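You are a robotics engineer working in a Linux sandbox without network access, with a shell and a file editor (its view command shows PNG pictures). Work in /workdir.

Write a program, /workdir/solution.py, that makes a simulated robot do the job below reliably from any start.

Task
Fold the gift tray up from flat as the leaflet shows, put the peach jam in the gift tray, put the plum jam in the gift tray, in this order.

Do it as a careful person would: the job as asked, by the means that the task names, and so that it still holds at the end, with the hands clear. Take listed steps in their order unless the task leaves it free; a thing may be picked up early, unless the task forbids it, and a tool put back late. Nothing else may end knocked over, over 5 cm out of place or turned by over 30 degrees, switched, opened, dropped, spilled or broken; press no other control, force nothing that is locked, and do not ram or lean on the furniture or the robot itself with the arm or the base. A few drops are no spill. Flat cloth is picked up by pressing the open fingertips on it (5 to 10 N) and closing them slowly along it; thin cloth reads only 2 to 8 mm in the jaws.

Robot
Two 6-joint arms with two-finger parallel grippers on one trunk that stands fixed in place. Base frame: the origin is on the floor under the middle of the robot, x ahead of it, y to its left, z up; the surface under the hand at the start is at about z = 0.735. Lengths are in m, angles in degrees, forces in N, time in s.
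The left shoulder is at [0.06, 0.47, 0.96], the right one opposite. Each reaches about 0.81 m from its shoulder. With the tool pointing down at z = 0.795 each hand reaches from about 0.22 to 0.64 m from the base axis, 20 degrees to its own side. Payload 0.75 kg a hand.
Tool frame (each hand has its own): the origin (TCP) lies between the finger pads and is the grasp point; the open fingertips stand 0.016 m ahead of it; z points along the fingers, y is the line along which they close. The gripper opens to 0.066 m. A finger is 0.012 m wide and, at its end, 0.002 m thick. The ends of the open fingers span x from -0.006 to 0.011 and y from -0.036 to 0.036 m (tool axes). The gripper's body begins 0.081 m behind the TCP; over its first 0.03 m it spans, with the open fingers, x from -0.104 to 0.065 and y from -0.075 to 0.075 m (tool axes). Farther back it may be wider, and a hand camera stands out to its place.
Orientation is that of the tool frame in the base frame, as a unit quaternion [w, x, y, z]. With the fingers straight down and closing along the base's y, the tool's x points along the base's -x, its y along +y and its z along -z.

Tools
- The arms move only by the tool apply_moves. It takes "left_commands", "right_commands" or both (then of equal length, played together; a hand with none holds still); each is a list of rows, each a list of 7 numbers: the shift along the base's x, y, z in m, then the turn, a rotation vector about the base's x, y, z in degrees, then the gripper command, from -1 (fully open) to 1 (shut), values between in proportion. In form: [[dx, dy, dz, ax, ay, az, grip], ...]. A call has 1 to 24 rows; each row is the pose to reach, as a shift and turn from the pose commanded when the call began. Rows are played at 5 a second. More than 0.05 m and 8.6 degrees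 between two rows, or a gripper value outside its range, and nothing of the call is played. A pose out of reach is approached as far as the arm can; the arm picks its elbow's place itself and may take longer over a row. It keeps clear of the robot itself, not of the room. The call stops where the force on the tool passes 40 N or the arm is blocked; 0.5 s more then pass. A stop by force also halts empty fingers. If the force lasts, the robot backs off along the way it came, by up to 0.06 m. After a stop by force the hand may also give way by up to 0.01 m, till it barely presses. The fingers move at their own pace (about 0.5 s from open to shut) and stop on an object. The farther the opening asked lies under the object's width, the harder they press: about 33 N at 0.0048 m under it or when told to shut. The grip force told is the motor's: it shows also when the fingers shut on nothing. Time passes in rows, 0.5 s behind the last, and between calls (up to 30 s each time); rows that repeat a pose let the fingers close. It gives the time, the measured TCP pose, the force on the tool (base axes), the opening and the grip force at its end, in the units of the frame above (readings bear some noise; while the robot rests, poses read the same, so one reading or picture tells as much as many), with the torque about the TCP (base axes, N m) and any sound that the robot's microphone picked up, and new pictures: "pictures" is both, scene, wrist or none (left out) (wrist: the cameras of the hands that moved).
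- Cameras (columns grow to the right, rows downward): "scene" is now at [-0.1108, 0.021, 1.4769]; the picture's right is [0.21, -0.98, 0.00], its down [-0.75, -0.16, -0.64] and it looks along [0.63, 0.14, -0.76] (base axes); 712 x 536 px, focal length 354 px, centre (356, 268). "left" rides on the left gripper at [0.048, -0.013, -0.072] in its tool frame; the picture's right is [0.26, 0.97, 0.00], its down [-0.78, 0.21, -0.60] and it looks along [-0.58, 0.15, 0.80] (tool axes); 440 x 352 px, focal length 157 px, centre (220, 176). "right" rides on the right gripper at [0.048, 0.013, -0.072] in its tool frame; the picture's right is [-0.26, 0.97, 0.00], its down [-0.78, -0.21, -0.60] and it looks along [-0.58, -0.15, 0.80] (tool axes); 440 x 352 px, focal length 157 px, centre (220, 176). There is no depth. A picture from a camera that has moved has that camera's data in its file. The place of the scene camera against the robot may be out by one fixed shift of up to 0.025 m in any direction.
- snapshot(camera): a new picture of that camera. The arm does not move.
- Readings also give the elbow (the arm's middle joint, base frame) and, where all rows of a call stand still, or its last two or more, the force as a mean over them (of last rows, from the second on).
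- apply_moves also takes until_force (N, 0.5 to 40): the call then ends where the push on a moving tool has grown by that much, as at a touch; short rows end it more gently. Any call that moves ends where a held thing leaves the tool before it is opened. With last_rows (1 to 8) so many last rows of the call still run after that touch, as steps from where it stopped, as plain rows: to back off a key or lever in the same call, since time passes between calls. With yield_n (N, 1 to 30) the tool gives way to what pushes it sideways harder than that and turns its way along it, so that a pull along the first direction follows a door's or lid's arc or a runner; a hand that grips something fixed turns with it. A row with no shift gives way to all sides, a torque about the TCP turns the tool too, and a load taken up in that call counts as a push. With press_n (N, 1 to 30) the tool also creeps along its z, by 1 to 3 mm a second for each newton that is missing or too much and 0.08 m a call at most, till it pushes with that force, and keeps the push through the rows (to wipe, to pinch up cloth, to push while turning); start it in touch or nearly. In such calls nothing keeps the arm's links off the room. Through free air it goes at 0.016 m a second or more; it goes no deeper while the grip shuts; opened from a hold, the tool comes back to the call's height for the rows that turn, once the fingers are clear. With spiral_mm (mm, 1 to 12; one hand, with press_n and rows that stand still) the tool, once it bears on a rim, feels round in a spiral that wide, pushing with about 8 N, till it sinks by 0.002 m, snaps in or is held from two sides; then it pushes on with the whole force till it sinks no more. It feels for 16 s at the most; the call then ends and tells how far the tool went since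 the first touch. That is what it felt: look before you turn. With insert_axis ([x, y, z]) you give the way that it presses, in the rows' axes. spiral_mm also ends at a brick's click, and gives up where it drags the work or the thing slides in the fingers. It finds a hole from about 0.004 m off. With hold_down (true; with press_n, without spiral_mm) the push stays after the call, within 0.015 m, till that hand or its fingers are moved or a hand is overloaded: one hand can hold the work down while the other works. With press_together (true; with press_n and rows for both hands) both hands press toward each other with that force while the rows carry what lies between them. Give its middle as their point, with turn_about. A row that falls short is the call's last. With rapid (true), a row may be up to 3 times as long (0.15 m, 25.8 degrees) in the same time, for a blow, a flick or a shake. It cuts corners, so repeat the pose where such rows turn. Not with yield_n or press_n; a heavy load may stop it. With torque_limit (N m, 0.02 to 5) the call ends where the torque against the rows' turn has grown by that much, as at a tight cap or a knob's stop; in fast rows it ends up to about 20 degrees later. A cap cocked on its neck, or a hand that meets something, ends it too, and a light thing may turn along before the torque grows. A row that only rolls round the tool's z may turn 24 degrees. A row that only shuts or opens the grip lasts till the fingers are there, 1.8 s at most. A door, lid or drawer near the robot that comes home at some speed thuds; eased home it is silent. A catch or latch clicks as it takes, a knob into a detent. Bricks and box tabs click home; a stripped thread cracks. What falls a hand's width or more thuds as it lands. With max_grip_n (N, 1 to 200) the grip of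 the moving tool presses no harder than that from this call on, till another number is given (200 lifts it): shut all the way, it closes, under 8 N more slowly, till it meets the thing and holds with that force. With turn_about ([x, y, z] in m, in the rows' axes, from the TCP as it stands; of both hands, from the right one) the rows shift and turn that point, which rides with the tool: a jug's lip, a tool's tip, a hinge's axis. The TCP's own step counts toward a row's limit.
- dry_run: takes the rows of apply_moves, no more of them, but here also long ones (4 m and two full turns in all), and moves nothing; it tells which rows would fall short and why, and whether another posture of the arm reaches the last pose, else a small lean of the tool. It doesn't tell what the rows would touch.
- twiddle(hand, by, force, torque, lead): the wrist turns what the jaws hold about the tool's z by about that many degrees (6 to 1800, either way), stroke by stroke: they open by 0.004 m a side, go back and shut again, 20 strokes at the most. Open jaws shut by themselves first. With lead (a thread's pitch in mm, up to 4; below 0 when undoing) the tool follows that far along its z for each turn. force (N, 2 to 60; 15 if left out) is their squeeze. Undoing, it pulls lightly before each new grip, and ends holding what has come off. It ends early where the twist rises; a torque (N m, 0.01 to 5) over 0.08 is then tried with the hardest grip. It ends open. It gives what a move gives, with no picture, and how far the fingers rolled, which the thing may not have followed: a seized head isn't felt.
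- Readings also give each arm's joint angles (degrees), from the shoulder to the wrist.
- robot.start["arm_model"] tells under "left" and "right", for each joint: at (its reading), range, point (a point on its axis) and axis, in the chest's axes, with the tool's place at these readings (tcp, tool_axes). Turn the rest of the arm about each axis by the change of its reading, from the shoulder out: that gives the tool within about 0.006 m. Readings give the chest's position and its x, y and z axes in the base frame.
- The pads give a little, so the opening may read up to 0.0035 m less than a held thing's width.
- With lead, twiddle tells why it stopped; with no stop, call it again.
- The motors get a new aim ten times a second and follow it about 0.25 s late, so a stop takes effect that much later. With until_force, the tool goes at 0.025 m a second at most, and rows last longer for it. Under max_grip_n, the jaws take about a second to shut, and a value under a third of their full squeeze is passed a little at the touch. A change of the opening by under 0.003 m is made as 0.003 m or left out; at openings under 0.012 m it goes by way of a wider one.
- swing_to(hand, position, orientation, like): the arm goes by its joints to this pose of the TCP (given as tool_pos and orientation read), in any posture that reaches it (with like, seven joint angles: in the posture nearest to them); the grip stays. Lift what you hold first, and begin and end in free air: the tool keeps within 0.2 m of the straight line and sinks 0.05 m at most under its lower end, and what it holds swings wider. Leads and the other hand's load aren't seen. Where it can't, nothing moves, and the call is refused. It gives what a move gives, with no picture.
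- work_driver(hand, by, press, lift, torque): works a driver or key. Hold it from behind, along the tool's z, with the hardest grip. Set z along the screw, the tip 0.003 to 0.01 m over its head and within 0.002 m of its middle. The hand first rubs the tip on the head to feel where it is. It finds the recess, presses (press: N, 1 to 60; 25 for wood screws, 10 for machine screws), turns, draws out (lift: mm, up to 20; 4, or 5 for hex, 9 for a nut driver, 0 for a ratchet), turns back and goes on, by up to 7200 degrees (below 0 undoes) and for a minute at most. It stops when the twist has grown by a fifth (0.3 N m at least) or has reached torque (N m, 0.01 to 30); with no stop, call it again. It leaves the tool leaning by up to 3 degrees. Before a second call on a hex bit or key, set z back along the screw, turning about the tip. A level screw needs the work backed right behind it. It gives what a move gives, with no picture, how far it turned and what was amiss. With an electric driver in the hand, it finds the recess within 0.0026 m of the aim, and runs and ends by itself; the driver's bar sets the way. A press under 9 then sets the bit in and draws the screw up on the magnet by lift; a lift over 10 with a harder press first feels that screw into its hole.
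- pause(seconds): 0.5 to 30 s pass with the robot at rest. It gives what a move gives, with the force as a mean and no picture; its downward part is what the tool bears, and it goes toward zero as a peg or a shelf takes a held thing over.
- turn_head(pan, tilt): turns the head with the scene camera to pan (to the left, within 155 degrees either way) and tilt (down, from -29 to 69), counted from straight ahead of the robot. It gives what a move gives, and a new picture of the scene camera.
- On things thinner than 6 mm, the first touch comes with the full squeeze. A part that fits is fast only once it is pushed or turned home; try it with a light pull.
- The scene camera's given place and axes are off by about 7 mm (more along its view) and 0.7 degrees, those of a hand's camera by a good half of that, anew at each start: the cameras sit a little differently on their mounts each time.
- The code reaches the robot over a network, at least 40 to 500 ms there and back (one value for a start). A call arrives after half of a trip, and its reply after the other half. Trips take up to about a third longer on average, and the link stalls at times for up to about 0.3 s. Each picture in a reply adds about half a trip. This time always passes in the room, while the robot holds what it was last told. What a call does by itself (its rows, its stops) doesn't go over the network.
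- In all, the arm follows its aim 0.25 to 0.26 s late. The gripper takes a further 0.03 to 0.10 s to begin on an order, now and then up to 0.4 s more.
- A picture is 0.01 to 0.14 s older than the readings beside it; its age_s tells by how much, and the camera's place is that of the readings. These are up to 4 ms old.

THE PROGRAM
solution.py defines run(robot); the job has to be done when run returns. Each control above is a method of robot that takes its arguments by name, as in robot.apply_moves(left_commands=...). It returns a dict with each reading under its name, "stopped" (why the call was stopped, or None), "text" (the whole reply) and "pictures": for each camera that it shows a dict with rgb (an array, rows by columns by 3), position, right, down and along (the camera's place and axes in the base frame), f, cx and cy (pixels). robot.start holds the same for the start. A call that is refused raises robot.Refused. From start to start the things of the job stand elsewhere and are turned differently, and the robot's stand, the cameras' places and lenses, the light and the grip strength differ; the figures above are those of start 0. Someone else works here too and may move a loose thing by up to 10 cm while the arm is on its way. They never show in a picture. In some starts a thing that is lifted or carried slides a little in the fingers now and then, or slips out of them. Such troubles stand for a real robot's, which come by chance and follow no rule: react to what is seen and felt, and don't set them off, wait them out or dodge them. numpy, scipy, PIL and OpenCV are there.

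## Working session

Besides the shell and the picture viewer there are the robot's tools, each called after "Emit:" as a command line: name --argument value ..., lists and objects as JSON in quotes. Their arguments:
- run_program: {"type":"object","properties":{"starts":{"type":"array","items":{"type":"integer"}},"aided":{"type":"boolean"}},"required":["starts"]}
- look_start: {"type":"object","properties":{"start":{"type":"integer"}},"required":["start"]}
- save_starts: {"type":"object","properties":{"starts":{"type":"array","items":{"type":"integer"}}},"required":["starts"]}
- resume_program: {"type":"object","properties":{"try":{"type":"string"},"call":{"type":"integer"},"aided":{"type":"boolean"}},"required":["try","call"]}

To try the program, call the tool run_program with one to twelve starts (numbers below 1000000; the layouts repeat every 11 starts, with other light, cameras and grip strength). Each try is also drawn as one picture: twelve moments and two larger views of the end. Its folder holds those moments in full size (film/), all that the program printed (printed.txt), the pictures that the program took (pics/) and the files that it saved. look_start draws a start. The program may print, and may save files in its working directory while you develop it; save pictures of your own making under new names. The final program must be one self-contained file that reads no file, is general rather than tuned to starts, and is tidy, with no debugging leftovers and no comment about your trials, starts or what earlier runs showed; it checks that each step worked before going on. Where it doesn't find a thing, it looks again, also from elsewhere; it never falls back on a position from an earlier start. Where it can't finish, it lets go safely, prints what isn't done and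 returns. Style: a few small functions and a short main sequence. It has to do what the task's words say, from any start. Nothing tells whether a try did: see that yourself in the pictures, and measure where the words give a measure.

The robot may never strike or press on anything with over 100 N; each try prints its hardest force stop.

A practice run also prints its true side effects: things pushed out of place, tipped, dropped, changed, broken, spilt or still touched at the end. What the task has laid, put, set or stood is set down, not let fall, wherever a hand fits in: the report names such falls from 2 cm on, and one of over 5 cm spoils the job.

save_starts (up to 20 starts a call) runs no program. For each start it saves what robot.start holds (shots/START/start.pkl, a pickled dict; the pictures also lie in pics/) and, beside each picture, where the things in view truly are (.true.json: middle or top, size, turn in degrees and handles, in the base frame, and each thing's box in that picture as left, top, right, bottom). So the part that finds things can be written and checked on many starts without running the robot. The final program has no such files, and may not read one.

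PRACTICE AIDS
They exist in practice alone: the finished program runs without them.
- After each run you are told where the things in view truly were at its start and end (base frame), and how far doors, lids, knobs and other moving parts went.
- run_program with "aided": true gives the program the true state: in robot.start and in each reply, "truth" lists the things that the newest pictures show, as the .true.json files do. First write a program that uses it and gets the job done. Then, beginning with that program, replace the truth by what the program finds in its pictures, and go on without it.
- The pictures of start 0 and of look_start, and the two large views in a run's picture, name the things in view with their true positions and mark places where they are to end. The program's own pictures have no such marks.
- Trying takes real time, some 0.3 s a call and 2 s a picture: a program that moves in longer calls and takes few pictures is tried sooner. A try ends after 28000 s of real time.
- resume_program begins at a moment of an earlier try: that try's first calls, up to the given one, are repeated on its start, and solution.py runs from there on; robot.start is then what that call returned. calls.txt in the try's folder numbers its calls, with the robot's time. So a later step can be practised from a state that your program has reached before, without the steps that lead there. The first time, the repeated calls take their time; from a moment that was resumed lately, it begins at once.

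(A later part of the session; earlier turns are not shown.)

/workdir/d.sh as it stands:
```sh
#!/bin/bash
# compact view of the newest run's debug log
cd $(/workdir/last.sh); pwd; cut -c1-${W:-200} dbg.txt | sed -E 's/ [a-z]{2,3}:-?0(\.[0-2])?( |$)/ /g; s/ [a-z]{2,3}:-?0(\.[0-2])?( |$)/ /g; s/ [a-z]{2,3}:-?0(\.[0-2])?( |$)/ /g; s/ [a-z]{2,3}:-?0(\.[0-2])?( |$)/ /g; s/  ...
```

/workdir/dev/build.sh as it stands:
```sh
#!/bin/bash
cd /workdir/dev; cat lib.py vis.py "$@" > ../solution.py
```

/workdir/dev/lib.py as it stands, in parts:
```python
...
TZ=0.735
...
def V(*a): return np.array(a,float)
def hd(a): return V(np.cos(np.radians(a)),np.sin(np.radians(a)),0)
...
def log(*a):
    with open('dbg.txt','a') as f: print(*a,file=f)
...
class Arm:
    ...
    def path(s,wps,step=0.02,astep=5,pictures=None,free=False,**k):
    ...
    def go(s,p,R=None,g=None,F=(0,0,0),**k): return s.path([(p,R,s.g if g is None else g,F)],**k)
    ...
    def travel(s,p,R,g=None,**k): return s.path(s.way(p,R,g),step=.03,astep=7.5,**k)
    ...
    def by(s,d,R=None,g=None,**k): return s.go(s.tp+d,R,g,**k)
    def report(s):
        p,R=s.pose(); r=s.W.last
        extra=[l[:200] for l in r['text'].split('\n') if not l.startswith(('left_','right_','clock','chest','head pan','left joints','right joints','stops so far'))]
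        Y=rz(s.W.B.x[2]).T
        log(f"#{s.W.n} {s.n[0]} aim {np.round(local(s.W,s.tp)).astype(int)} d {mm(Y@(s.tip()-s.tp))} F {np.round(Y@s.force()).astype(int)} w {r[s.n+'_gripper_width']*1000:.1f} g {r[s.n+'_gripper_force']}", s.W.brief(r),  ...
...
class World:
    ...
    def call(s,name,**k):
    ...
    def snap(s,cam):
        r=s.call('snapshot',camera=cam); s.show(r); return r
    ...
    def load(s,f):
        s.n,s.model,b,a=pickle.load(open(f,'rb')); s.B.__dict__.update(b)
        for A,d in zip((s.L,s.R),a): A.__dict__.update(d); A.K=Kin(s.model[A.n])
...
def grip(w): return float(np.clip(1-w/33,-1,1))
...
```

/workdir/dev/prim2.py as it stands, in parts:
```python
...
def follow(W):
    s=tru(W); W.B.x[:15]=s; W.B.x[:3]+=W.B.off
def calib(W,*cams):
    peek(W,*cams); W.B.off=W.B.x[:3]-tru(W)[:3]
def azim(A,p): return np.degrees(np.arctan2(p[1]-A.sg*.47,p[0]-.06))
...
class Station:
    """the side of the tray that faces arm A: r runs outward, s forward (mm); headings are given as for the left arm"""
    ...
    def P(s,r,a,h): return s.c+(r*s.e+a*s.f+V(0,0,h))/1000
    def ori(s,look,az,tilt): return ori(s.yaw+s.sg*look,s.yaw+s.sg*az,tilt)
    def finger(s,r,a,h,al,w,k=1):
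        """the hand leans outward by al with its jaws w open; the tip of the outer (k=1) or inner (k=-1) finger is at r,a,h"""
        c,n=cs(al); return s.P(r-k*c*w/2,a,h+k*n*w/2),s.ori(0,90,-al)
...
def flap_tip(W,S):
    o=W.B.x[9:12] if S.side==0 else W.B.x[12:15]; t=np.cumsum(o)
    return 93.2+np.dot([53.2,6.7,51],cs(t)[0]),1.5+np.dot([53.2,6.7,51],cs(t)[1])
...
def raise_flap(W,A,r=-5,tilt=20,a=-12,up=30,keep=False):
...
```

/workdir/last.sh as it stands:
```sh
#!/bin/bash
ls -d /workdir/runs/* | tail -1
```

```bash
cd /workdir/dev; for f in e21 e23 e39 e40 e41 e42; do echo "== $f"; cat $f.py; done; cat col.py
```

```text
== e21
def run(robot):
    W=World(robot); L,R=W.L,W.R; B=W.B
    W.load('/workdir/runs/029_start0/state006.pkl')
    shove(W,V(.42,-.04,0)); follow(W)
    both(W,[(V(L.tp[0],.1,.85),),(V(.42,.09,.85),ori(0,-90,15),-1)],[(V(R.tp[0],-.18,.85),),(V(.42,-.17,.85),ori(0,90,15),-1)])
    both(W,[(V(.42,.08,.80),)],[(V(.42,-.16,.80),)]); calib(W,'left','right','scene'); W.dump()
    wall(W,R); W.dump(); wall(W,L); calib(W,'left','right','scene'); W.dump()
== e23
def run(robot):
    W=World(robot); L,R=W.L,W.R; B=W.B
    W.load('/workdir/runs/030_start0/state017.pkl'); follow(W)
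    wall(W,L); W.dump(); wall(W,R); calib(W,'left','right','scene'); W.dump()
== e39
def run(robot):
    W=World(robot); L,R=W.L,W.R; B=W.B
    W.load('/workdir/runs/035_start0/state066.pkl'); follow(W)
    L.by(V(0,.08,0))
    holder(W,L,-8,-15,N=15); overfold(W,L,70,t1=163); unhold(W,R); follow(W)
    R.by(V(0,-.08,0)); holder(W,R,-8,-15,N=15); overfold(W,R,76,t1=159); unhold(W,L); follow(W); W.dump()
    L.go(V(.36,.15,.9),ori(0,-90,15)); R.go(V(.4,-.14,.85),ori(0))
    carry(W,R,(.345,-.10),90-B.x[2],-90,0); follow(W); S=Station(W,L)
    R.travel(S.P(-10,0,90),S.ori(-90,90,22),g=1); L.travel(S.P(150,0,90),S.ori(0,90,-20),g=1); L.go(S.P(150,0,70));  calib(W,'left','right','scene'); W.dump()
    prop(W,L); ear(W,L,-1); ear(W,L,1)
    unprop(W,R); S=Station(W,R); R.travel(*S.finger(150,-78,100,20,0),g=1); L.travel(S.P(-20,0,90),S.ori(-90,90,22),g=grip(40))
    calib(W,'left','right','scene'); prop(W,R,-15); ear(W,R,-1); ear(W,R,1); unprop(W,L); W.dump()
    S=Station(W,L); L.travel(*S.finger(212,0,70,12,60),g=grip(60)); R.travel(S.P(-60,0,90),S.ori(-90,90,8),g=grip(60))
    calib(W,'left','right','scene'); W.dump()
    clamp(W,L,56,10,N=1); R.path([(R.tp,None,grip(30))]*2,max_grip_n=200); R.by(V(0,0,.065)); follow(W)
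    raise_flap(W,L,r=-30,keep=True); follow(W); W.dump(); roll(W,L); W.snap('scene'); W.dump()
== e40
def run(robot):
    W=World(robot); L,R=W.L,W.R; B=W.B
    W.load('/workdir/runs/062_start0/state096.pkl'); follow(W); S=Station(W,L)
    prop(W,L,N=10); ear(W,L,-1); ear(W,L,1)
    unprop(W,R); S=Station(W,R); R.travel(*S.finger(150,-98,100,20,0),g=1); L.travel(S.P(-20,0,90),S.ori(-90,90,22),g=grip(40))
    calib(W,'left','right','scene'); prop(W,R,-15,N=10); ear(W,R,-1); ear(W,R,1); unprop(W,L); W.dump()
    S=Station(W,L); L.travel(*S.finger(212,0,70,12,60),g=grip(60)); R.travel(S.P(-60,0,90),S.ori(-90,90,8),g=grip(60))
    calib(W,'left','right','scene'); W.dump()
    clamp(W,L,56,10,N=1); R.path([(R.tp,None,grip(30))]*2,max_grip_n=200); R.by(V(0,0,.065)); follow(W)
    raise_flap(W,L,r=-30,keep=True); follow(W); W.dump(); roll(W,L); W.snap('scene'); W.dump()
== e41
def run(robot):
    W=World(robot); L,R=W.L,W.R; B=W.B
    W.load('/workdir/runs/063_start0/state154.pkl'); follow(W); A=L; H=R
    A.by(V(0,.05,0)); p=H.tp+V(-.01,.05,0)
    H.path([(H.tp,None,1,V(0,0,0),'soft'),(H.tp+V(0,0,.003),None,1),(p+V(0,0,.003),None,1),(p,None,1),(p,None,1,V(0,0,-14),'soft')]); follow(W); S=Station(W,L)
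    f=lambda r,h,al,w,N=0:(*S.finger(r,0,h,al,w,-1),grip(w),V(0,0,-N)); r,h=flap_tip(W,S)
    A.path([f(max(r,135)+14,h+15,35,60),f(max(r,135)+14,80,35,60)],free=True)
    A.path([f(112,82,35,60),f(88,82,35,60),f(68,77,35,60),f(55,66,34,58,2),f(49,53,30,56,4),f(50,41,24,51,5),f(56,30,17,43,5)],step=.012)
    g=lambda w,al=-12,N=3:(*S.finger(95+40*np.tan(np.radians(-al)),0,17,al,w),grip(w),V(0,0,-N))
    A.path([f(60,22,6,40,4)]); A.path([f(64,13,-6,37,3)])
    for w in(36,32,28,24,20,16,12): A.path([g(w)]*2)
    for al in(-8,-4,0): A.path([g(6,al)]*2)
    W.snap('left')
    A.path([(A.tp,None,grip(40))]*2,max_grip_n=200); A.by(V(0,0,.065))
== e42
def run(robot):
    W=World(robot); L,R=W.L,W.R; B=W.B
    W.load('/workdir/runs/065_start0/state161.pkl'); follow(W); S=Station(W,L); A=L
    g=lambda w,al=-12,N=3,h=17:(*S.finger(95+40*np.tan(np.radians(-al)),0,h,al,w),grip(w),V(0,0,-N))
    A.path([g(w) for w in (32,28,24,21,18,17)])
    p=lambda h,al,N=0:(*S.finger(90,0,h,al,0),1,V(0,0,-N))
    A.path([(*S.finger(90,0,22,-3,0),grip(15)),(*S.finger(90,0,36,2,0),grip(15))])
    A.path([p(36,2)]*2,max_grip_n=5)
    for h,N in((32,4),(26,6),(20,6),(14,6)): A.path([(*p(h,2,N),'soft')]*2)
    for al in(-3,-8,-13): A.path([p(14,al,3)]*2,max_grip_n=15)
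    W.snap('left')
    A.path([(A.tp,None,grip(40))]*2,max_grip_n=200); A.by(V(0,0,.065))
exec(open('/workdir/dev/lib.py').read()); exec(open('/workdir/dev/vis.py').read())
from scipy.spatial import cKDTree
def box(x,y,z,st=7):
    g=[np.linspace(a,b,max(2,int(np.ceil((b-a)/st))+1)) for a,b in(x,y,z)]
    P=np.stack(np.meshgrid(*g,indexing='ij'),-1).reshape(-1,3)
    return P[np.any((P==[x[0],y[0],z[0]])|(P==[x[1],y[1],z[1]]),1)]
def body(side):
    s=1 if side=='left' else -1
    rail=box((-27,27),(-75,75),(-112,-81)); rail[:,0]*=1-0.4*np.abs(rail[:,1])/75
    return np.r_[rail,box((-27,27),(-27,27),(-160,-112)),box((-22,22),(-35,35),(-225,-160)),box((-104,-58),(-23,23),(-128,-85)),box((-58,-27),(-15,15),(-128,-100)),box((25,60),(-s*13-10,-s*13+10),(-90,-62))]/1000
def fingers(w,upto=16):
    P=[]
    for z in np.arange(-81,upto+.1,6):
        t=(16-z)/97
        for s in(1,-1):
            for x in np.linspace(-2-18*t,8+14*t,4):
                for y in np.linspace(w/2,w/2+2+40*t,4): P.append((x,s*y,z))
    return np.array(P)/1000
BODY={n:body(n) for n in('left','right')}
KIN={n:Kin(MODEL[n]) for n in MODEL}
def solve(n,tip,R):
    K=KIN[n]; p=tip-R@TIP; az=np.degrees(np.arctan2(p[1]-K.pt[0][1],p[0]-.06)); sg=-1 if n=='left' else 1
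    look=np.degrees(np.arctan2(-R[1,0],-R[0,0]))
    best=None
    for q6 in (wrap(sg*az*1.0-look*(1 if n=='right' else -1)),):
        q,e=K.ik(p,R,[sg*az,50,70,0,70,q6])
        best=(q,e)
    return best
def cloud(n,tip,R,w,q):
    p=tip-R@TIP; P=np.r_[BODY[n],fingers(w)]@R.T+p
    K=KIN[n]; wr=p-R[:,2]*.2
    Rq=rot(K.ax[0],q[0]-K.at[0]); el=K.pt[1]+Rq@rot(K.ax[1],q[1]-K.at[1])@(K.pt[2]-K.pt[1])
    d=(el-wr)/np.linalg.norm(el-wr); a=np.cross(d,[0,0,1]); a/=np.linalg.norm(a); b=np.cross(d,a)
    F=[wr+d*t+.032*(a*np.cos(f)+b*np.sin(f)) for t in np.arange(-.02,.3,.012) for f in np.arange(0,6.28,.5)]
    return np.r_[P,F]
def gap(A,B): return cKDTree(A).query(B)[0].min()*1000
def tray_cloud(st):
    P=[]
    for o,a,b,n,shape in panels(st)[1:]:
        for p,q in zip(shape,np.roll(shape,-1,0)):
            for t in np.linspace(0,1,int(np.linalg.norm(q-p)/5)+2): xy=p+t*(q-p); P.append(o+(xy[0]*a+xy[1]*b)/1000)
    return np.array(P)
def cs(a): return np.cos(np.radians(a)),np.sin(np.radians(a))
def H(n,tip,R,w):
    q,e=solve(n,tip,R); return cloud(n,tip,R,w,q),q,e
```

```bash
cd /workdir; W=220 ./d.sh | tail -30; ls runs/066_start0; ls runs/066_start0/film
```

```text
/workdir/runs/066_start0
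#162 l aim [95 0 15] d [-1.3 0.5 -4.3] F [-19 -9 -6] w 18.8 g 1.9 | [334 -51] 90 bw:90.2 fw:87.8 lbe:77.6 lfe:82.6 riw:99.6 row:89.6 rwt:80.7 heard: click, click
#163 l aim [90 0 36] d [0.2 0.1 -1.7] F [-14 -9 -4] w 14.8 g 0.0 | [333 -50] 90 bw:90.2 fw:88 lbe:77.6 lfe:82.5 riw:98.1 row:89.5 rwt:81
#164 l aim [90 0 36] d [-0.3 1. -1.] F [-7 -2 -1] w 9.2 g 6.2 | [333 -50] 90 bw:90.2 fw:88 lbe:77.6 lfe:82.5 riw:99.3 row:89.6 rwt:81.1
#165 l aim [90 0 32] d [-0.2 0.3 2.8] F [6 4 12] w 9.2 g 6.4 | [333 -50] 90 bw:90.2 fw:88 lbe:77.6 lfe:82.5 riw:99.3 row:89.6 rwt:81.1
#166 l aim [90 0 26] d [0.3 0.1 0.5] F [4 3 10] w 9.6 g 5.8 | [333 -50] 90 bw:90.2 fw:88 lbe:77.6 lfe:82.5 riw:97.7 row:89.6 rwt:82.7
#167 l aim [90 0 20] d [0.3 -0.1 1.3] F [2 3 11] w 9.6 g 6.1 | [333 -50] 90 bw:90.2 fw:88.1 lbe:77.6 lfe:82.5 riw:97.2 row:89.6 rwt:83.2
#168 l aim [90 0 14] d [0.2 -0.1 1.8] F [1 1 10] w 9.6 g 5.8 | [333 -50] 90 bw:90.2 fw:88.1 lbe:77.6 lfe:82.5 riw:96.4 row:89.6 rwt:84.1
#169 l aim [90 0 14] d [0.4 -0.4 0.3] F [15 8 8] w 8.8 g 13.8 | [333 -50] 90 bw:90.2 fw:88.1 lbe:77.6 lfe:82.5 riw:96.4 row:90.4 rwt:84.1
#170 l aim [90 0 14] d [0.8 -0.3 0.1] F [16 9 8] w 9.6 g 16.5 | [333 -50] 90 bw:90.2 fw:88.1 lbe:77.6 lfe:82.5 riw:96.3 row:90.5 rwt:84.2
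#171 l aim [90 0 14] d [1.5 -2.1 -0.2] F [10 3 9] w 13.2 g 17.1 | [334 -51] 90 bw:90.2 fw:88.2 lbe:77.6 lfe:82.5 riw:96 row:90.5 rwt:84.5
 TRUTH | [334 -51] 90 bw:90.2 fw:88.2 lfe:82.5 rbe:90 riw:96 row:90.5 rwt:84.5
#173 l aim [90 0 14] d [0.7 0.7 -3.1] F [16 9 3] w 40.4 g 0.0 | [334 -51] 90 bw:90.2 fw:88.2 lfe:82.5 rbe:89.5 riw:94.9 row:89.5 rwt:84.3
#174 l aim [90 0 79] d [-0.1 1.4 -2.8] F [1 1 -6] w 40.4 g 0.1 | [334 -51] 90 bw:90.2 fw:88.2 lfe:82.5 rbe:89.5 riw:94.9 row:89.5 rwt:84.3
174 388.3 s apply_moves
calls.txt
dbg.txt
film
film.png
log.pkl
p172_left.png
pics
printed.txt
solution.py
state161.pkl
state162.pkl
state163.pkl
state164.pkl
state165.pkl
state166.pkl
state167.pkl
state168.pkl
state169.pkl
state170.pkl
state171.pkl
state172.pkl
state173.pkl
00_357s.png
01_357s.png
02_357s.png
03_376s.png
04_376s.png
05_376s.png
06_376s.png
07_376s.png
08_376s.png
09_388s.png
10_388s.png
11_388s.png
```

View /workdir/runs/066_start0/film.png

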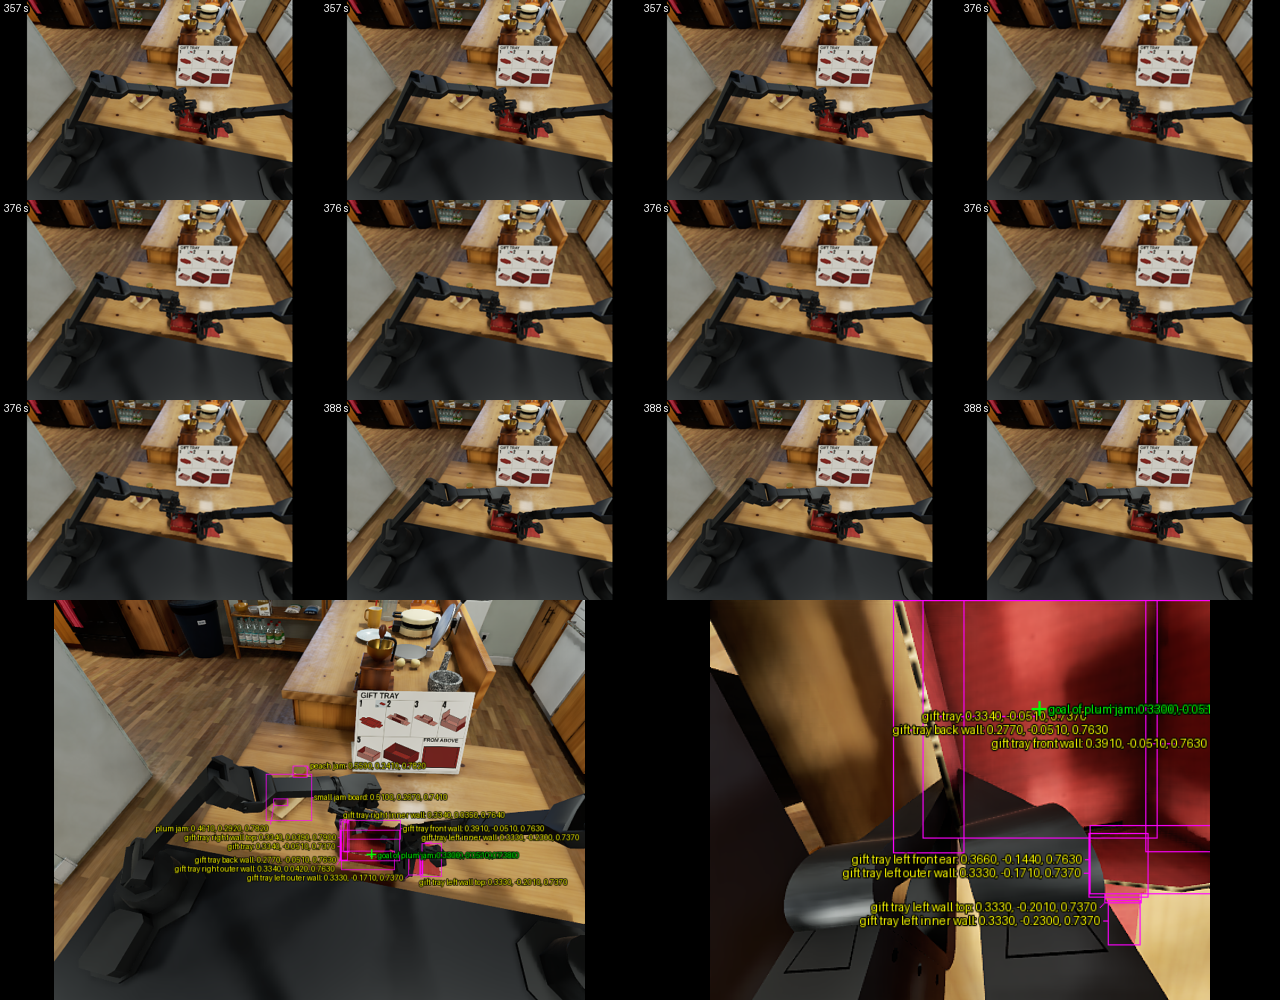

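```bash
cd /workdir/dev; cat >> prim2.py <<'EOF'
def roll3(W,A):
    S=Station(W,A)
    f=lambda r,h,al,w,N=0:(*S.finger(r,0,h,al,w,-1),grip(w),V(0,0,-N)); r,h=flap_tip(W,S)
    A.path([f(max(r,135)+14,h+15,35,60),f(max(r,135)+14,80,35,60)],free=True)
    A.path([f(112,82,35,60),f(88,82,35,60),f(68,77,35,60),f(55,66,34,58,2),f(49,53,30,56,4),f(50,41,24,51,5),f(56,30,17,43,5)],step=.012)
    g=lambda w,al=-12,N=3:(*S.finger(95+40*np.tan(np.radians(-al)),0,17,al,w),grip(w),V(0,0,-N))
    A.path([f(60,22,6,40,4),f(64,13,-6,37,3)])
    A.path([g(w) for w in (36,36,32,28,24,21,18,17)])
def seat(W,A):
    S=Station(W,A)
    p=lambda h,al,N=0:(*S.finger(90,0,h,al,0),1,V(0,0,-N))
    A.path([(*S.finger(90,0,22,-3,0),grip(15)),(*S.finger(90,0,36,2,0),grip(15))])
    A.path([p(36,2)]*2,max_grip_n=5)
    A.path([(*p(h,2,N),'soft') for h,N in((32,4),(26,6),(20,6),(14,6)) for k in(0,1)])
    A.path([(A.tp,None,grip(40))]*2,max_grip_n=200); A.by(V(0,0,.065))
EOF
cat > e43.py <<'EOF'
def run(robot):
    W=World(robot); L,R=W.L,W.R; B=W.B
    W.load('/workdir/runs/066_start0/state173.pkl'); follow(W)
    L.by(V(0,0,.075)); H=R
    H.path([(H.tp,None,1,V(0,0,0),'soft'),(H.tp,None,grip(40))],max_grip_n=200); H.by(V(0,0,.065)); follow(W)
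    S=Station(W,R); R.travel(*S.finger(222,0,70,32,66),g=-1); L.travel(S.P(-30,-62,95),S.ori(-90,90,20),g=grip(40))
    calib(W,'left','right','scene')
    raise_flap(W,R,r=-30,keep=True); follow(W); roll3(W,R); seat(W,R); H=L
    H.path([(H.tp,None,1,V(0,0,0),'soft'),(H.tp,None,grip(40))],max_grip_n=200); H.by(V(0,0,.065)); W.snap('scene'); W.snap('left')
EOF
./build.sh prim.py prim2.py e43.py
```

```text
(no output)
```

Emit:
resume_program --try "066_start0" --call 173 --aided true

```text
start 0: the program ran to its end; ended at 448 s after 38 calls; force stops 0; side effects: none; picture: runs/067_start0/film.png
truly, at the start (base frame, m): gift tray middle [0.42, -0.012, 0.736], turned -66.0 degrees; peach jam middle [0.559, 0.241, 0.782], turned 71.0 degrees; gift tray inside top [0.423, -0.01, 0.738], turned -66.0 degrees; plum jam middle [0.461, 0.292, 0.782], turned 51.0 degrees; gift tray front wall middle [0.344, -0.047, 0.736], turned to -0.0 degrees (shut 90.0, open 0.0); gift tray right front ear middle [0.393, -0.15, 0.736], turned to -0.0 degrees (shut 90.0, open 0.0); gift tray left front ear middle [0.298, 0.058, 0.736], turned to -0.0 degrees (shut 90.0, open 0.0); gift tray right outer wall middle [0.469, -0.121, 0.736], turned to 0.0 degrees (shut 90.0, open 0.0); gift tray left outer wall middle [0.37, 0.097, 0.736], turned to 0.0 degrees (shut 90.0, open 0.0); gift tray right wall top middle [0.482, -0.148, 0.736], turned to -0.0 degrees (shut 90.0, open 0.0); gift tray back wall middle [0.495, 0.022, 0.736], turned to -0.0 degrees (shut 90.0, open 0.0); gift tray left wall top middle [0.358, 0.124, 0.736], turned to -0.0 degrees (shut 90.0, open 0.0); gift tray right inner wall middle [0.494, -0.175, 0.736], turned to -0.0 degrees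 (shut 90.0, open 0.0); gift tray right back ear middle [0.542, -0.083, 0.736], turned to -0.0 degrees (shut 90.0, open 0.0); gift tray left back ear middle [0.447, 0.126, 0.736], turned to 0.0 degrees (shut 90.0, open 0.0); gift tray left inner wall middle [0.345, 0.151, 0.736], turned to -0.0 degrees (shut 90.0, open 0.0)
truly, at the end (base frame, m): gift tray middle [0.334, -0.05, 0.736], turned 90.0 degrees; peach jam middle [0.559, 0.241, 0.782], turned 71.0 degrees; gift tray inside top [0.33, -0.05, 0.738], turned 90.0 degrees; plum jam middle [0.461, 0.292, 0.782], turned 51.0 degrees; gift tray left wall top middle [0.333, -0.141, 0.79], turned to 83.5 degrees (shut 90.0, open 0.0); gift tray left inner wall middle [0.333, -0.137, 0.764], turned to 95.7 degrees (shut 90.0, open 0.0); gift tray left outer wall middle [0.333, -0.144, 0.763], turned to 89.5 degrees (shut 90.0, open 0.0); gift tray left back ear middle [0.302, -0.14, 0.762], turned to 89.5 degrees (shut 90.0, open 0.0); gift tray back wall middle [0.277, -0.05, 0.763], turned to 90.1 degrees (shut 90.0, open 0.0); gift tray right wall top middle [0.334, 0.04, 0.79], turned to 84.3 degrees (shut 90.0, open 0.0); gift tray right inner wall middle [0.334, 0.036, 0.764], turned to 94.9 degrees (shut 90.0, open 0.0); gift tray right outer wall middle [0.334, 0.043, 0.763], turned to 89.5 degrees (shut 90.0, open 0.0); gift tray front wall middle [0.391, -0.051, 0.763], turned to 89.3 degrees (shut 90.0, open 0.0); gift tray right front ear middle [0.366, 0.04, 0.762], turned to 89.5 degrees (shut 90.0, open 0.0); small jam board middle [0.51, 0.267, 0.741], turned 63.0 degrees
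truly, parts that move: gift tray front wall turns from 90 (shut) to 0 (open) degrees: -0 at the start, -0 to 89.3 on the way, 89.3 at the end; gift tray right front ear turns from 90 (shut) to 0 (open) degrees: -0 at the start, -0 to 89.5 on the way, 89.5 at the end; gift tray left front ear turns from 90 (shut) to 0 (open) degrees: -0 at the start, -0 to 90 on the way, 89.5 at the end; gift tray right outer wall turns from 90 (shut) to 0 (open) degrees: 0 at the start, 0 to 90.5 on the way, 89.5 at the end; gift tray left outer wall turns from 90 (shut) to 0 (open) degrees: 0 at the start, 0 to 90.5 on the way, 89.5 at the end; gift tray right wall top turns from 90 (shut) to 0 (open) degrees: -0 at the start, -0 to 99.1 on the way, 84.3 at the end; gift tray back wall turns from 90 (shut) to 0 (open) degrees: -0 at the start, -0 to 90.3 on the way, 90.1 at the end; gift tray left wall top turns from 90 (shut) to 0 (open) degrees: -0 at the start, -0.1 to 99 on the way, 83.5 at the end
```

```bash
cd /workdir; W=200 ./d.sh | tail -45
```

```text
/workdir/runs/067_start0
#174 l aim [91 1 89] d [-0. 1.6 -3.] F [2 2 -6] w 40.4 g 0.1 | [334 -51] 90 bw:90.2 fw:88.2 lfe:82.5 rbe:89.5 riw:94.9 row:89.5 rwt:84.3
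#175 r aim [-28 58 25] d [-0.5 -1. -0.9] F [-2 1 4] w 39.6 g 0.0 | [334 -51] 90 bw:90.2 fw:88.2 lfe:82.5 rbe:89.5 riw:94.9 row:89.5 rwt:84.3
#176 r aim [-28 58 90] d [-0.3 -0.3 -1.6] F [-1 2 -8] w 39.6 g 0.1 | [334 -51] 90 bw:90.2 fw:88.2 lfe:82.5 rbe:89.5 riw:94.9 row:89.5 rwt:84.3
#177 r aim [-194 0 88] d [-0.1 0.3 -1.8] F [3 -9 -6] w 65.6 g 0.0 | [334 -51] 90 bw:90.2 fw:88.2 lfe:82.5 rbe:89.5 riw:94.9 row:89.5 rwt:84.3
#178 l aim [30 62 95] d [-0.2 -0.5 0.8] F [-14 -7 -4] w 40.4 g 0.0 | [334 -51] 90 bw:90.2 fw:88.2 lfe:82.5 rbe:89.5 riw:94.9 row:89.5 rwt:84.3
 LOOK ('left', 'right', 'scene') 321 514 [334.4 -53.7] 88.9 w+:90~0 w-:89~1 e++:89~2 e+-:89~2 e-+:78~2 e--:83~2 o+:89~1 t+:84~2 i+:95~2 t-:0~2 i-:0~2 [0.2 -0.5 -0.3 2. -0.8 0.5] [-0.7 -0.1 -0.2 
 TRUTH | [334 -51] 90 bw:90.2 fw:88.2 lbe:77.6 lfe:82.5 rbe:89.5 rfe:89.5 riw:94.9 row:89.5 rwt:84.3
 tip in tray left [28.3 62.4 96.9]
 tip in tray right [-195.2 1. 85.6]
#182 l aim [30 62 25] d [1. -0. -1.2] F [-3 1 4] w 40.4 g 0.0 | [334 -51] 90 bw:90.2 fw:88.2 lbe:77.6 lfe:82.5 rbe:89.5 rfe:89.5 riw:94.9 row:89.5 rwt:84.3
#183 l aim [30 57 25] d [0.1 0.5 -1.] F [8 5 3] w 2.0 g 21.7 | [333 -51] 90 bw:90.2 fw:88.2 lbe:77.6 lfe:82.5 rbe:89.5 rfe:89.5 riw:94.9 row:89.5 rwt:84.3
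#184 l aim [30 56 55] d [0.4 0.1 -1.] F [1 2 -7] w 1.6 g 32.6 | [335 -51] 90 bw:90.2 fw:88.2 lbe:77.6 lfe:82.5 rbe:89.5 rfe:89.5 riw:94.9 row:89.5 rwt:84.3
#185 r aim [-192 12 22] d [0.1 -3.2 1.] F [-5 6 6] w 65.6 g 0.0 | [335 -51] 90 bw:90.2 fw:88.2 lbe:77.6 lfe:82.5 rbe:89.5 rfe:89.5 riw:94.9 row:89.5 rwt:84.3
 TRUTH | [335 -51] 90 bw:90.2 fw:88.2 lbe:77.6 lfe:82.5 rbe:89.5 rfe:89.5 riw:94.9 row:89.5 rwt:84.3
#187 r aim [-167 12 28] d [-0.9 0.8 -3.6] F [-2 2 -7] w 65.6 g 0.1 | [336 -51] 90 bw:90.2 fw:88.2 lbe:77.6 lfe:82.5 rbe:89.5 rfe:89.5 riw:94.9 row:89.5 rwt:84.3
#188 l aim [30 57 25] d [1.9 -0.8 -1.1] F [4 2 15] w 1.6 g 32.8 | [334 -49] 90 bw:90.3 fw:88.2 lbe:77.6 lfe:82.5 liw:2.7 low:6.1 lwt:3.2 rbe:89.5 rfe:89.5 riw:94.9 row:89.5 rwt:84.3
#189 r aim [-155 12 54] d [-3. 0.6 -4.] F [-4 2 -8] w 66.0 g 0.9 | [334 -49] 90 bw:90.3 fw:88.2 lbe:77.7 lfe:82.5 liw:9.7 low:12.4 lwt:10.8 rbe:89.5 rfe:89.5 riw:94.9 row:89.5 rwt:84.3
#190 r aim [-133 12 80] d [-3.3 0.5 -3.6] F [-3 1 -8] w 66.0 g 0.3 | [334 -49] 90 bw:88.8 fw:88.2 lbe:78.9 lfe:82.5 liw:13.9 low:22.6 lwt:24 rbe:89.5 rfe:89.5 riw:94.9 row:89.5 rwt:84.3
#191 r aim [-104 12 96] d [-2.9 0.8 -2.5] F [-9 7 1] w 66.0 g 0.7 | [334 -49] 90 bw:88.9 fw:88.2 lbe:83.8 lfe:82.9 liw:13.6 low:37.8 lwt:38.5 rbe:89.5 rfe:89.5 riw:94.9 row:89.5 rwt:84.3
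#192 r aim [-72 12 100] d [-2.3 -0.9 -0.5] F [-10 7 2] w 66.0 g 0.5 | [334 -49] 90 bw:89.3 fw:88.2 lbe:87.4 lfe:86.9 liw:9.6 low:64.7 lwt:35.5 rbe:89.5 rfe:89.5 riw:94.9 row:89.5 rwt:84.3
#193 r aim [-61 12 99] d [-0.7 -0.8 0.1] F [-7 5 3] w 66.0 g 0.6 | [334 -49] 90 bw:89.4 fw:88.2 lbe:88.3 lfe:88 liw:8.2 low:75.4 lwt:32.2 rbe:89.5 rfe:89.5 riw:94.9 row:89.5 rwt:84.3
#194 r aim [-61 12 99] d [-0.2 -0.8 0.3] F [-5 4 4] w 66.0 g 0.5 | [334 -49] 90 bw:89.7 fw:88.2 lbe:88.5 lfe:88.1 liw:7.9 low:76.2 lwt:31.5 rbe:89.5 rfe:89.5 riw:94.9 row:89.5 rwt:84.3
#195 r aim [-54 12 98] d [0.5 -0.4 1.3] F [1 -2 6] w 58.0 g 0.1 | [334 -49] 90 bw:89.8 fw:88.2 lbe:89.3 lfe:89.2 liw:5.5 low:86.6 lwt:27.2 rbe:89.5 rfe:89.5 riw:94.9 row:89.5 rwt:84.3
#196 r aim [-43 12 91] d [-1.1 -0.9 0.7] F [-9 6 6] w 52.0 g 0.2 | [334 -49] 90 bw:89.8 fw:88.2 lbe:90 lfe:90 liw:9.9 low:90.5 lwt:38.1 rbe:89.5 rfe:89.5 riw:94.9 row:89.5 rwt:84.3
#197 r aim [-43 12 91] d [-0.2 -1.2 0.3] F [-8 6 4] w 52.0 g 0.6 | [334 -49] 90 bw:89.8 fw:88.2 lbe:90 lfe:90 liw:9.9 low:90.5 lwt:39.5 rbe:89.5 rfe:89.5 riw:94.9 row:89.5 rwt:84.3
#198 r aim [-134 12 139] d [0.8 -0.2 -1.9] F [7 -8 -4] w 66.0 g 0.1 | [334 -49] 90 bw:89.9 fw:88.2 lbe:86.4 lfe:84.9 liw:1.5 low:48.7 lwt:19.5 rbe:89.5 rfe:89.5 riw:94.9 row:89.5 rwt:84.3
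#199 r aim [-187 0 63] d [0.3 -2. 1.] F [2 -3 5] w 60.0 g 0.1 | [334 -49] 90 bw:89.9 fw:88.3 lbe:86.4 lfe:84.9 liw:1.5 low:48.7 lwt:19.5 rbe:89.5 rfe:89.5 riw:94.9 row:89.5 rwt:84.3
#200 r aim [-77 0 24] d [-1.2 0.7 -1.6] F [-7 5 4] w 44.0 g 0.2 | [334 -50] 90 bw:90 fw:88.3 lbe:89.5 lfe:89.5 liw:33.8 low:89.8 lwt:98.9 rbe:89.5 rfe:89.5 riw:94.9 row:89.5 rwt:84.3
#201 r aim [-82 0 15] d [0.4 1.2 -1.7] F [-8 7 4] w 37.2 g 0.7 | [334 -50] 90 bw:90 fw:88.3 lbe:89.5 lfe:89.5 liw:54.6 low:89.8 lwt:99 rbe:89.5 rfe:89.5 riw:94.9 row:89.5 rwt:84.3
#202 r aim [-95 0 15] d [2.8 1.4 -2.5] F [16 -8 -6] w 16.0 g 3.3 | [334 -50] 90 bw:90 fw:88.2 lbe:89.5 lfe:89.5 liw:107.5 low:89.8 lwt:70.5 rbe:89.5 rfe:89.5 riw:94.9 row:89.5 rwt:84.3
#203 r aim [-90 0 36] d [-0.4 -0.5 -3.1] F [10 -7 -4] w 15.2 g 0.0 | [334 -50] 90 bw:90 fw:88.2 lbe:89.5 lfe:89.5 liw:108 low:89.7 lwt:70 rbe:89.5 rfe:89.5 riw:94.9 row:89.5 rwt:84.3
#204 r aim [-90 0 36] d [-0.8 -0.1 -3.1] F [11 -7 1] w 8.8 g 7.3 | [334 -50] 90 bw:90 fw:88.3 lbe:89.6 lfe:89.6 liw:109.9 low:90 lwt:70.2 rbe:89.5 rfe:89.5 riw:94.9 row:89.5 rwt:84.3
#205 r aim [-90 0 14] d [-0.7 -0.2 0.8] F [-3 3 11] w 9.6 g 5.9 | [334 -50] 90 bw:90 fw:89.2 lbe:89.5 lfe:89.5 liw:96.7 low:89.6 lwt:83.7 rbe:89.5 rfe:89.5 riw:94.9 row:89.5 rwt:84.3 heard: click
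#206 r aim [-90 0 14] d [-1.8 0.7 -2.7] F [-4 3 4] w 40.4 g 0.1 | [334 -50] 90 bw:90.1 fw:89.2 lbe:89.5 lfe:89.5 liw:95.7 low:89.5 lwt:83.5 rbe:89.5 rfe:89.5 riw:94.9 row:89.5 rwt:84.3
#207 r aim [-90 0 79] d [-0.6 1. -2.7] F [-2 1 -6] w 40.4 g 0.1 | [334 -50] 90 bw:90.1 fw:89.3 lbe:89.5 lfe:89.5 liw:95.7 low:89.5 lwt:83.5 rbe:89.5 rfe:89.5 riw:94.9 row:89.5 rwt:84.3
#208 l aim [28 57 25] d [1.3 0.2 -1.6] F [8 5 3] w 39.6 g 0.1 | [334 -50] 90 bw:90.1 fw:89.3 lbe:89.5 lfe:89.5 liw:95.7 low:89.5 lwt:83.5 rbe:89.5 rfe:89.5 riw:94.9 row:89.5 rwt:84.3
#209 l aim [28 57 90] d [0. 0.7 0.] F [0 1 -7] w 39.6 g 0.0 | [334 -50] 90 bw:90.1 fw:89.3 lbe:89.5 lfe:89.5 liw:95.7 low:89.5 lwt:83.5 rbe:89.5 rfe:89.5 riw:94.9 row:89.5 rwt:84.3
 TRUTH | [334 -50] 90 bw:90.1 fw:89.3 lbe:89.5 lfe:89.5 liw:95.7 low:89.5 lwt:83.5 rbe:89.5 rfe:89.5 riw:94.9 row:89.5 rwt:84.3
 TRUTH | [334 -50] 90 bw:90.1 fw:89.3 lbe:89.5 lfe:89.5 liw:95.7 low:89.5 lwt:83.5 rfe:89.5 riw:94.9 row:89.5 rwt:84.3
211 447.7 s snapshot
```

```bash
cd /workdir/dev; cat > e44.py <<'EOF'
def ridge(W,A,N=15):
    S=Station(W,A); o=S.ori(0,90,0); p=lambda a,h:S.P(87,a,h)
    A.travel(p(0,85),o,g=1); A.path([(p(0,62),o),(p(0,56),o)]+[(p(0,56),o,1,V(0,0,-n),'soft') for n in (0,N,N,N)])
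    A.path([(p(0,56),o,1,V(0,0,0),'soft'),(p(0,90),o)])
def jar(W,name,spot):
    L=W.L; c=V(*W.truth[name]['centre']); top=c[2]+.0355
    o=lambda p:ori(azim(L,p),azim(L,p),20)
    tip=V(c[0],c[1],top-.034)+hd(azim(L,c))*.005
    L.travel(tip+V(0,0,.10)-hd(azim(L,c))*.06,o(c),g=-1,pictures='both'); L.go(tip+V(0,0,.05),free=True,pictures='wrist'); L.go(tip,pictures='wrist')
    L.path([(tip,None,1)]*2,max_grip_n=200); L.go(tip+V(0,0,.02),pictures='wrist'); W.call('pause',seconds=1); L.report()
    q=spot+V(0,0,.071+.003-.034)+hd(azim(L,spot))*.005
    L.go(V(tip[0],tip[1],TZ+.125)); L.travel(V(q[0],q[1],TZ+.11),o(spot),pictures='both'); L.go(q+V(0,0,.01),pictures='wrist'); L.go(q); L.path([(q,None,None,V(0,0,-4),'soft')]*2)
    L.path([(q,None,grip(62))]*2); L.go(q+V(0,0,.07),pictures='both'); log(W.truth[name])
def run(robot):
    W=World(robot); L,R=W.L,W.R; B=W.B
    W.load('/workdir/runs/067_start0/state209.pkl'); follow(W)
    L.by(V(0,.09,0)); ridge(W,R); R.go(V(.33,-.27,.9)); ridge(W,L); W.snap('scene')
    S=Station(W,L); jar(W,'peach jam',S.P(-36,0,0)); jar(W,'plum jam',S.P(36,0,0)); L.by(V(0,.1,.05)); W.snap('scene')
EOF
./build.sh prim.py prim2.py e44.py; python3 -c "
import json;print([t for t in json.load(open('/workdir/shots/0/pics/000_scene.true.json')) if 'jam' in t['name']])" 2>&1 | cut -c1-900; ls /workdir/shots/0 /workdir/shots/0/pics
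```

```text
Traceback (most recent call last):
  File "<string>", line 2, in <module>
    import json;print([t for t in json.load(open('/workdir/shots/0/pics/000_scene.true.json')) if 'jam' in t['name']])
                                                                                                           ~^^^^^^^^
TypeError: string indices must be integers, not 'str'
/workdir/shots/0:
pics
start.pkl

/workdir/shots/0/pics:
000_left.json
000_left.png
000_left.true.json
000_right.json
000_right.png
000_right.true.json
000_scene.json
000_scene.png
000_scene.true.json
```

Emit:
resume_program --try "067_start0" --call 209 --aided true

```text
start 0: the program crashed; ended at 483 s after 22 calls; force stops 0; side effects: none; picture: runs/068_start0/film.png
truly, at the start (base frame, m): gift tray middle [0.42, -0.012, 0.736], turned -66.0 degrees; peach jam middle [0.559, 0.241, 0.782], turned 71.0 degrees; gift tray inside top [0.423, -0.01, 0.738], turned -66.0 degrees; plum jam middle [0.461, 0.292, 0.782], turned 51.0 degrees; gift tray front wall middle [0.344, -0.047, 0.736], turned to -0.0 degrees (shut 90.0, open 0.0); gift tray right front ear middle [0.393, -0.15, 0.736], turned to -0.0 degrees (shut 90.0, open 0.0); gift tray left front ear middle [0.298, 0.058, 0.736], turned to -0.0 degrees (shut 90.0, open 0.0); gift tray right outer wall middle [0.469, -0.121, 0.736], turned to 0.0 degrees (shut 90.0, open 0.0); gift tray left outer wall middle [0.37, 0.097, 0.736], turned to 0.0 degrees (shut 90.0, open 0.0); gift tray right wall top middle [0.482, -0.148, 0.736], turned to -0.0 degrees (shut 90.0, open 0.0); gift tray back wall middle [0.495, 0.022, 0.736], turned to -0.0 degrees (shut 90.0, open 0.0); gift tray left wall top middle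 [0.358, 0.124, 0.736], turned to -0.0 degrees (shut 90.0, open 0.0); gift tray right inner wall middle [0.494, -0.175, 0.736], turned to -0.0 degrees (shut 90.0, open 0.0); gift tray right back ear middle [0.542, -0.083, 0.736], turned to -0.0 degrees (shut 90.0, open 0.0); gift tray left back ear middle [0.447, 0.126, 0.736], turned to 0.0 degrees (shut 90.0, open 0.0); gift tray left inner wall middle [0.345, 0.151, 0.736], turned to -0.0 degrees (shut 90.0, open 0.0)
truly, at the end (base frame, m): gift tray middle [0.334, -0.059, 0.736], turned 89.0 degrees; peach jam middle [0.333, -0.091, 0.773], turned 31.0 degrees; gift tray inside top [0.33, -0.059, 0.738], turned 89.0 degrees; plum jam middle [0.461, 0.292, 0.782], turned 51.0 degrees; gift tray left wall top middle [0.332, -0.149, 0.79], turned to 79.9 degrees (shut 90.0, open 0.0); gift tray left inner wall middle [0.332, -0.145, 0.765], turned to 99.2 degrees (shut 90.0, open 0.0); gift tray left outer wall middle [0.332, -0.152, 0.763], turned to 89.5 degrees (shut 90.0, open 0.0); gift tray front wall middle [0.39, -0.06, 0.763], turned to 89.3 degrees (shut 90.0, open 0.0); gift tray left back ear middle [0.3, -0.148, 0.761], turned to 89.5 degrees (shut 90.0, open 0.0); gift tray back wall middle [0.277, -0.058, 0.763], turned to 90.5 degrees (shut 90.0, open 0.0); gift tray right wall top middle [0.335, 0.032, 0.79], turned to 84.3 degrees (shut 90.0, open 0.0); gift tray right inner wall middle [0.335, 0.028, 0.764], turned to 94.8 degrees (shut 90.0, open 0.0); gift tray right outer wall middle [0.335, 0.035, 0.763], turned to 89.5 degrees (shut 90.0, open 0.0); small jam board middle [0.51, 0.267, 0.741], turned 63.0 degrees
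truly, parts that move: gift tray front wall turns from 90 (shut) to 0 (open) degrees: -0 at the start, -0 to 89.3 on the way, 89.3 at the end; gift tray right front ear turns from 90 (shut) to 0 (open) degrees: -0 at the start, -0 to -0 on the way, -0 at the end; gift tray left front ear turns from 90 (shut) to 0 (open) degrees: -0 at the start, -0 to 90 on the way, 89.5 at the end; gift tray right outer wall turns from 90 (shut) to 0 (open) degrees: 0 at the start, 0 to 89.5 on the way, 89.5 at the end; gift tray left outer wall turns from 90 (shut) to 0 (open) degrees: 0 at the start, 0 to 90.4 on the way, 89.5 at the end; gift tray right wall top turns from 90 (shut) to 0 (open) degrees: -0 at the start, -0 to 84.3 on the way, 84.3 at the end; gift tray back wall turns from 90 (shut) to 0 (open) degrees: -0 at the start, -0 to 90.6 on the way, 90.5 at the end; gift tray left wall top turns from 90 (shut) to 0 (open) degrees: -0 at the start, -0.1 to 99.6 on the way, 79.9 at the end
Traceback (most recent call last):
  File "solution.py", line 644, in run
    S=Station(W,L); jar(W,'peach jam',S.P(-36,0,0)); jar(W,'plum jam',S.P(36,0,0)); L.by(V(0,.1,.05)); W.snap('scene')
                    ~~~^^^^^^^^^^^^^^^^^^^^^^^^^^^^
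  File "solution.py", line 639, in jar
    L.path([(q,None,grip(62))]*2); L.go(q+V(0,0,.07),pictures='both'); log(W.truth[name])
                                   ~~~~^^^^^^^^^^^^^^^^^^^^^^^^^^^^^^
  File "solution.py", line 109, in go
    def go(s,p,R=None,g=None,F=(0,0,0),**k): return s.path([(p,R,s.g if g is None else g,F)],**k)
                                                    ~~~~~~^^^^^^^^^^^^^^^^^^^^^^^^^^^^^^^^^^^^^^^
  File "solution.py", line 104, in path
    r=s.W.call('apply_moves',**{s.n+'_commands':s.rel(ch)},**kk)
  File "solution.py", line 134, in call
    s.dump(); r=getattr(s.robot,name)(**k)
                ~~~~~~~~~~~~~~~~~~~~~^^^^^
Refused: row 1 steps farther than a row can; nothing moved
```

```bash
cd /workdir; W=220 ./d.sh | sed -E 's/ (lbe|lfe|rbe|rfe|bw|fw):[0-9.]+//g' | tail -45
```

```text
/workdir/runs/068_start0
#210 l aim [120 58 90] d [-11.3 -5.7 17.8] F [-10 -6 -4] w 39.6 g 0.1 | [333 -51] 90 liw:99.2 low:89.5 lwt:79.9 riw:94.8 row:89.5 rwt:84.3
#211 r aim [-87 0 85] d [3.7 3.4 -7.] F [-10 8 1] w 0.0 g 25.0 | [333 -51] 90 liw:99.2 low:89.5 lwt:79.9 riw:94.8 row:89.5 rwt:84.3
#212 r aim [-87 0 56] d [1.7 6.4 -15.1] F [2 0 4] w 0.0 g 25.1 | [334 -57] 89 tilt2 liw:99.2 low:89.6 lwt:79.9 riw:94.8 row:89.5 rwt:84.3
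#213 r aim [-87 0 90] d [3.1 4.1 -10.5] F [-2 1 -6] w 0.0 g 25.6 | [333 -59] 89 liw:99.2 low:89.6 lwt:79.9 riw:94.8 row:89.5 rwt:84.3
#214 r aim [-216 -1 165] d [4.1 3.5 -9.5] F [6 -9 -3] w 0.0 g 25.3 | [333 -59] 89 liw:99.2 low:89.6 lwt:79.9 riw:94.8 row:89.5 rwt:84.3
#215 l aim [87 0 85] d [-8. -4.3 16.7] F [15 9 0] w 0.0 g 25.3 | [333 -59] 89 liw:99.2 low:89.6 lwt:79.9 riw:94.8 row:89.5 rwt:84.3
#216 l aim [87 0 56] d [-2.7 -1.5 2.7] F [3 1 2] w 0.0 g 25.4 | [333 -59] 89 liw:99.2 low:89.6 lwt:79.9 riw:94.8 row:89.5 rwt:84.3
#217 l aim [87 0 90] d [-8.7 -3.6 15.9] F [0 1 -6] w 0.0 g 26.1 | [334 -59] 89 liw:99.2 low:89.6 lwt:79.9 riw:94.8 row:89.5 rwt:84.3
 TRUTH | [334 -59] 89 liw:99.2 low:89.6 lwt:79.9 riw:94.8 row:89.5 rwt:84.3
#219 l aim [321 -170 148] d [-8.4 -4.6 18.1] F [-7 -14 0] w 66.0 g 0.1 | [334 -59] 89 liw:99.2 low:89.6 lwt:79.9 riw:94.8 row:89.5 rwt:84.3
#220 l aim [297 -225 98] d [-7.5 -4.5 16.] F [6 14 1] w 66.0 g 0.1 | [334 -59] 89 liw:99.2 low:89.6 lwt:79.9 riw:94.8 row:89.5 rwt:84.3
#221 l aim [297 -225 48] d [-7. -5.6 20.2] F [-1 -3 3] w 66.0 g 0.0 | [334 -59] 89 liw:99.2 low:89.6 lwt:79.9 riw:94.8 row:89.5 rwt:84.3
#222 l aim [297 -225 48] d [-7.8 -6. 19.6] F [-1 -1 9] w 49.6 g 32.8 | [334 -59] 89 liw:99.2 low:89.6 lwt:79.9 riw:94.8 row:89.5 rwt:84.3
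#223 l aim [297 -225 68] d [-6.7 -2.5 10.4] F [0 0 -9] w 49.6 g 33.0 | [334 -59] 89 liw:99.2 low:89.6 lwt:79.9 riw:94.8 row:89.5 rwt:84.3
#224 l aim [297 -225 68] d [-7. -2.9 12.6] F [0 0 -9] w 49.6 g 33.1 | [334 -59] 89 liw:99.2 low:89.6 lwt:79.9 riw:94.8 row:89.5 rwt:84.3
#225 l aim [297 -225 125] d [-7.3 -2.5 11.6] F [1 0 -9] w 49.6 g 33.0 | [334 -59] 89 liw:99.2 low:89.6 lwt:79.9 riw:94.8 row:89.5 rwt:84.3
#226 l aim [-40 -2 110] d [-6.1 -0.9 11.9] F [21 11 -3] w 49.6 g 33.1 | [334 -59] 89 liw:99.2 low:89.6 lwt:79.9 riw:94.8 row:89.5 rwt:84.3
#227 l aim [-40 -2 50] d [-7.2 -2.1 15.2] F [-4 -2 2] w 49.6 g 32.9 | [334 -59] 89 liw:99.2 low:89.6 lwt:79.9 riw:94.8 row:89.5 rwt:84.3
#228 l aim [-40 -2 40] d [-7.2 -2.1 15.3] F [2 1 5] w 49.6 g 32.8 | [334 -59] 89 liw:99.2 low:89.6 lwt:79.9 riw:94.8 row:89.5 rwt:84.3
#229 l aim [-40 -2 40] d [-7.2 -2.2 15.3] F [-5 -3 10] w 49.6 g 33.5 | [334 -59] 89 liw:99.2 low:89.6 lwt:79.9 riw:94.8 row:89.5 rwt:84.3
#230 l aim [-40 -2 40] d [-6.5 -2.7 14.] F [8 5 2] w 61.6 g 0.1 | [334 -59] 89 liw:99.2 low:89.5 lwt:79.9 riw:94.8 row:89.5 rwt:84.3
230 482.9 s apply_moves
           ~~~~~~~~~~~~^^
Refused: row 1 steps farther than a row can; nothing moved
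```

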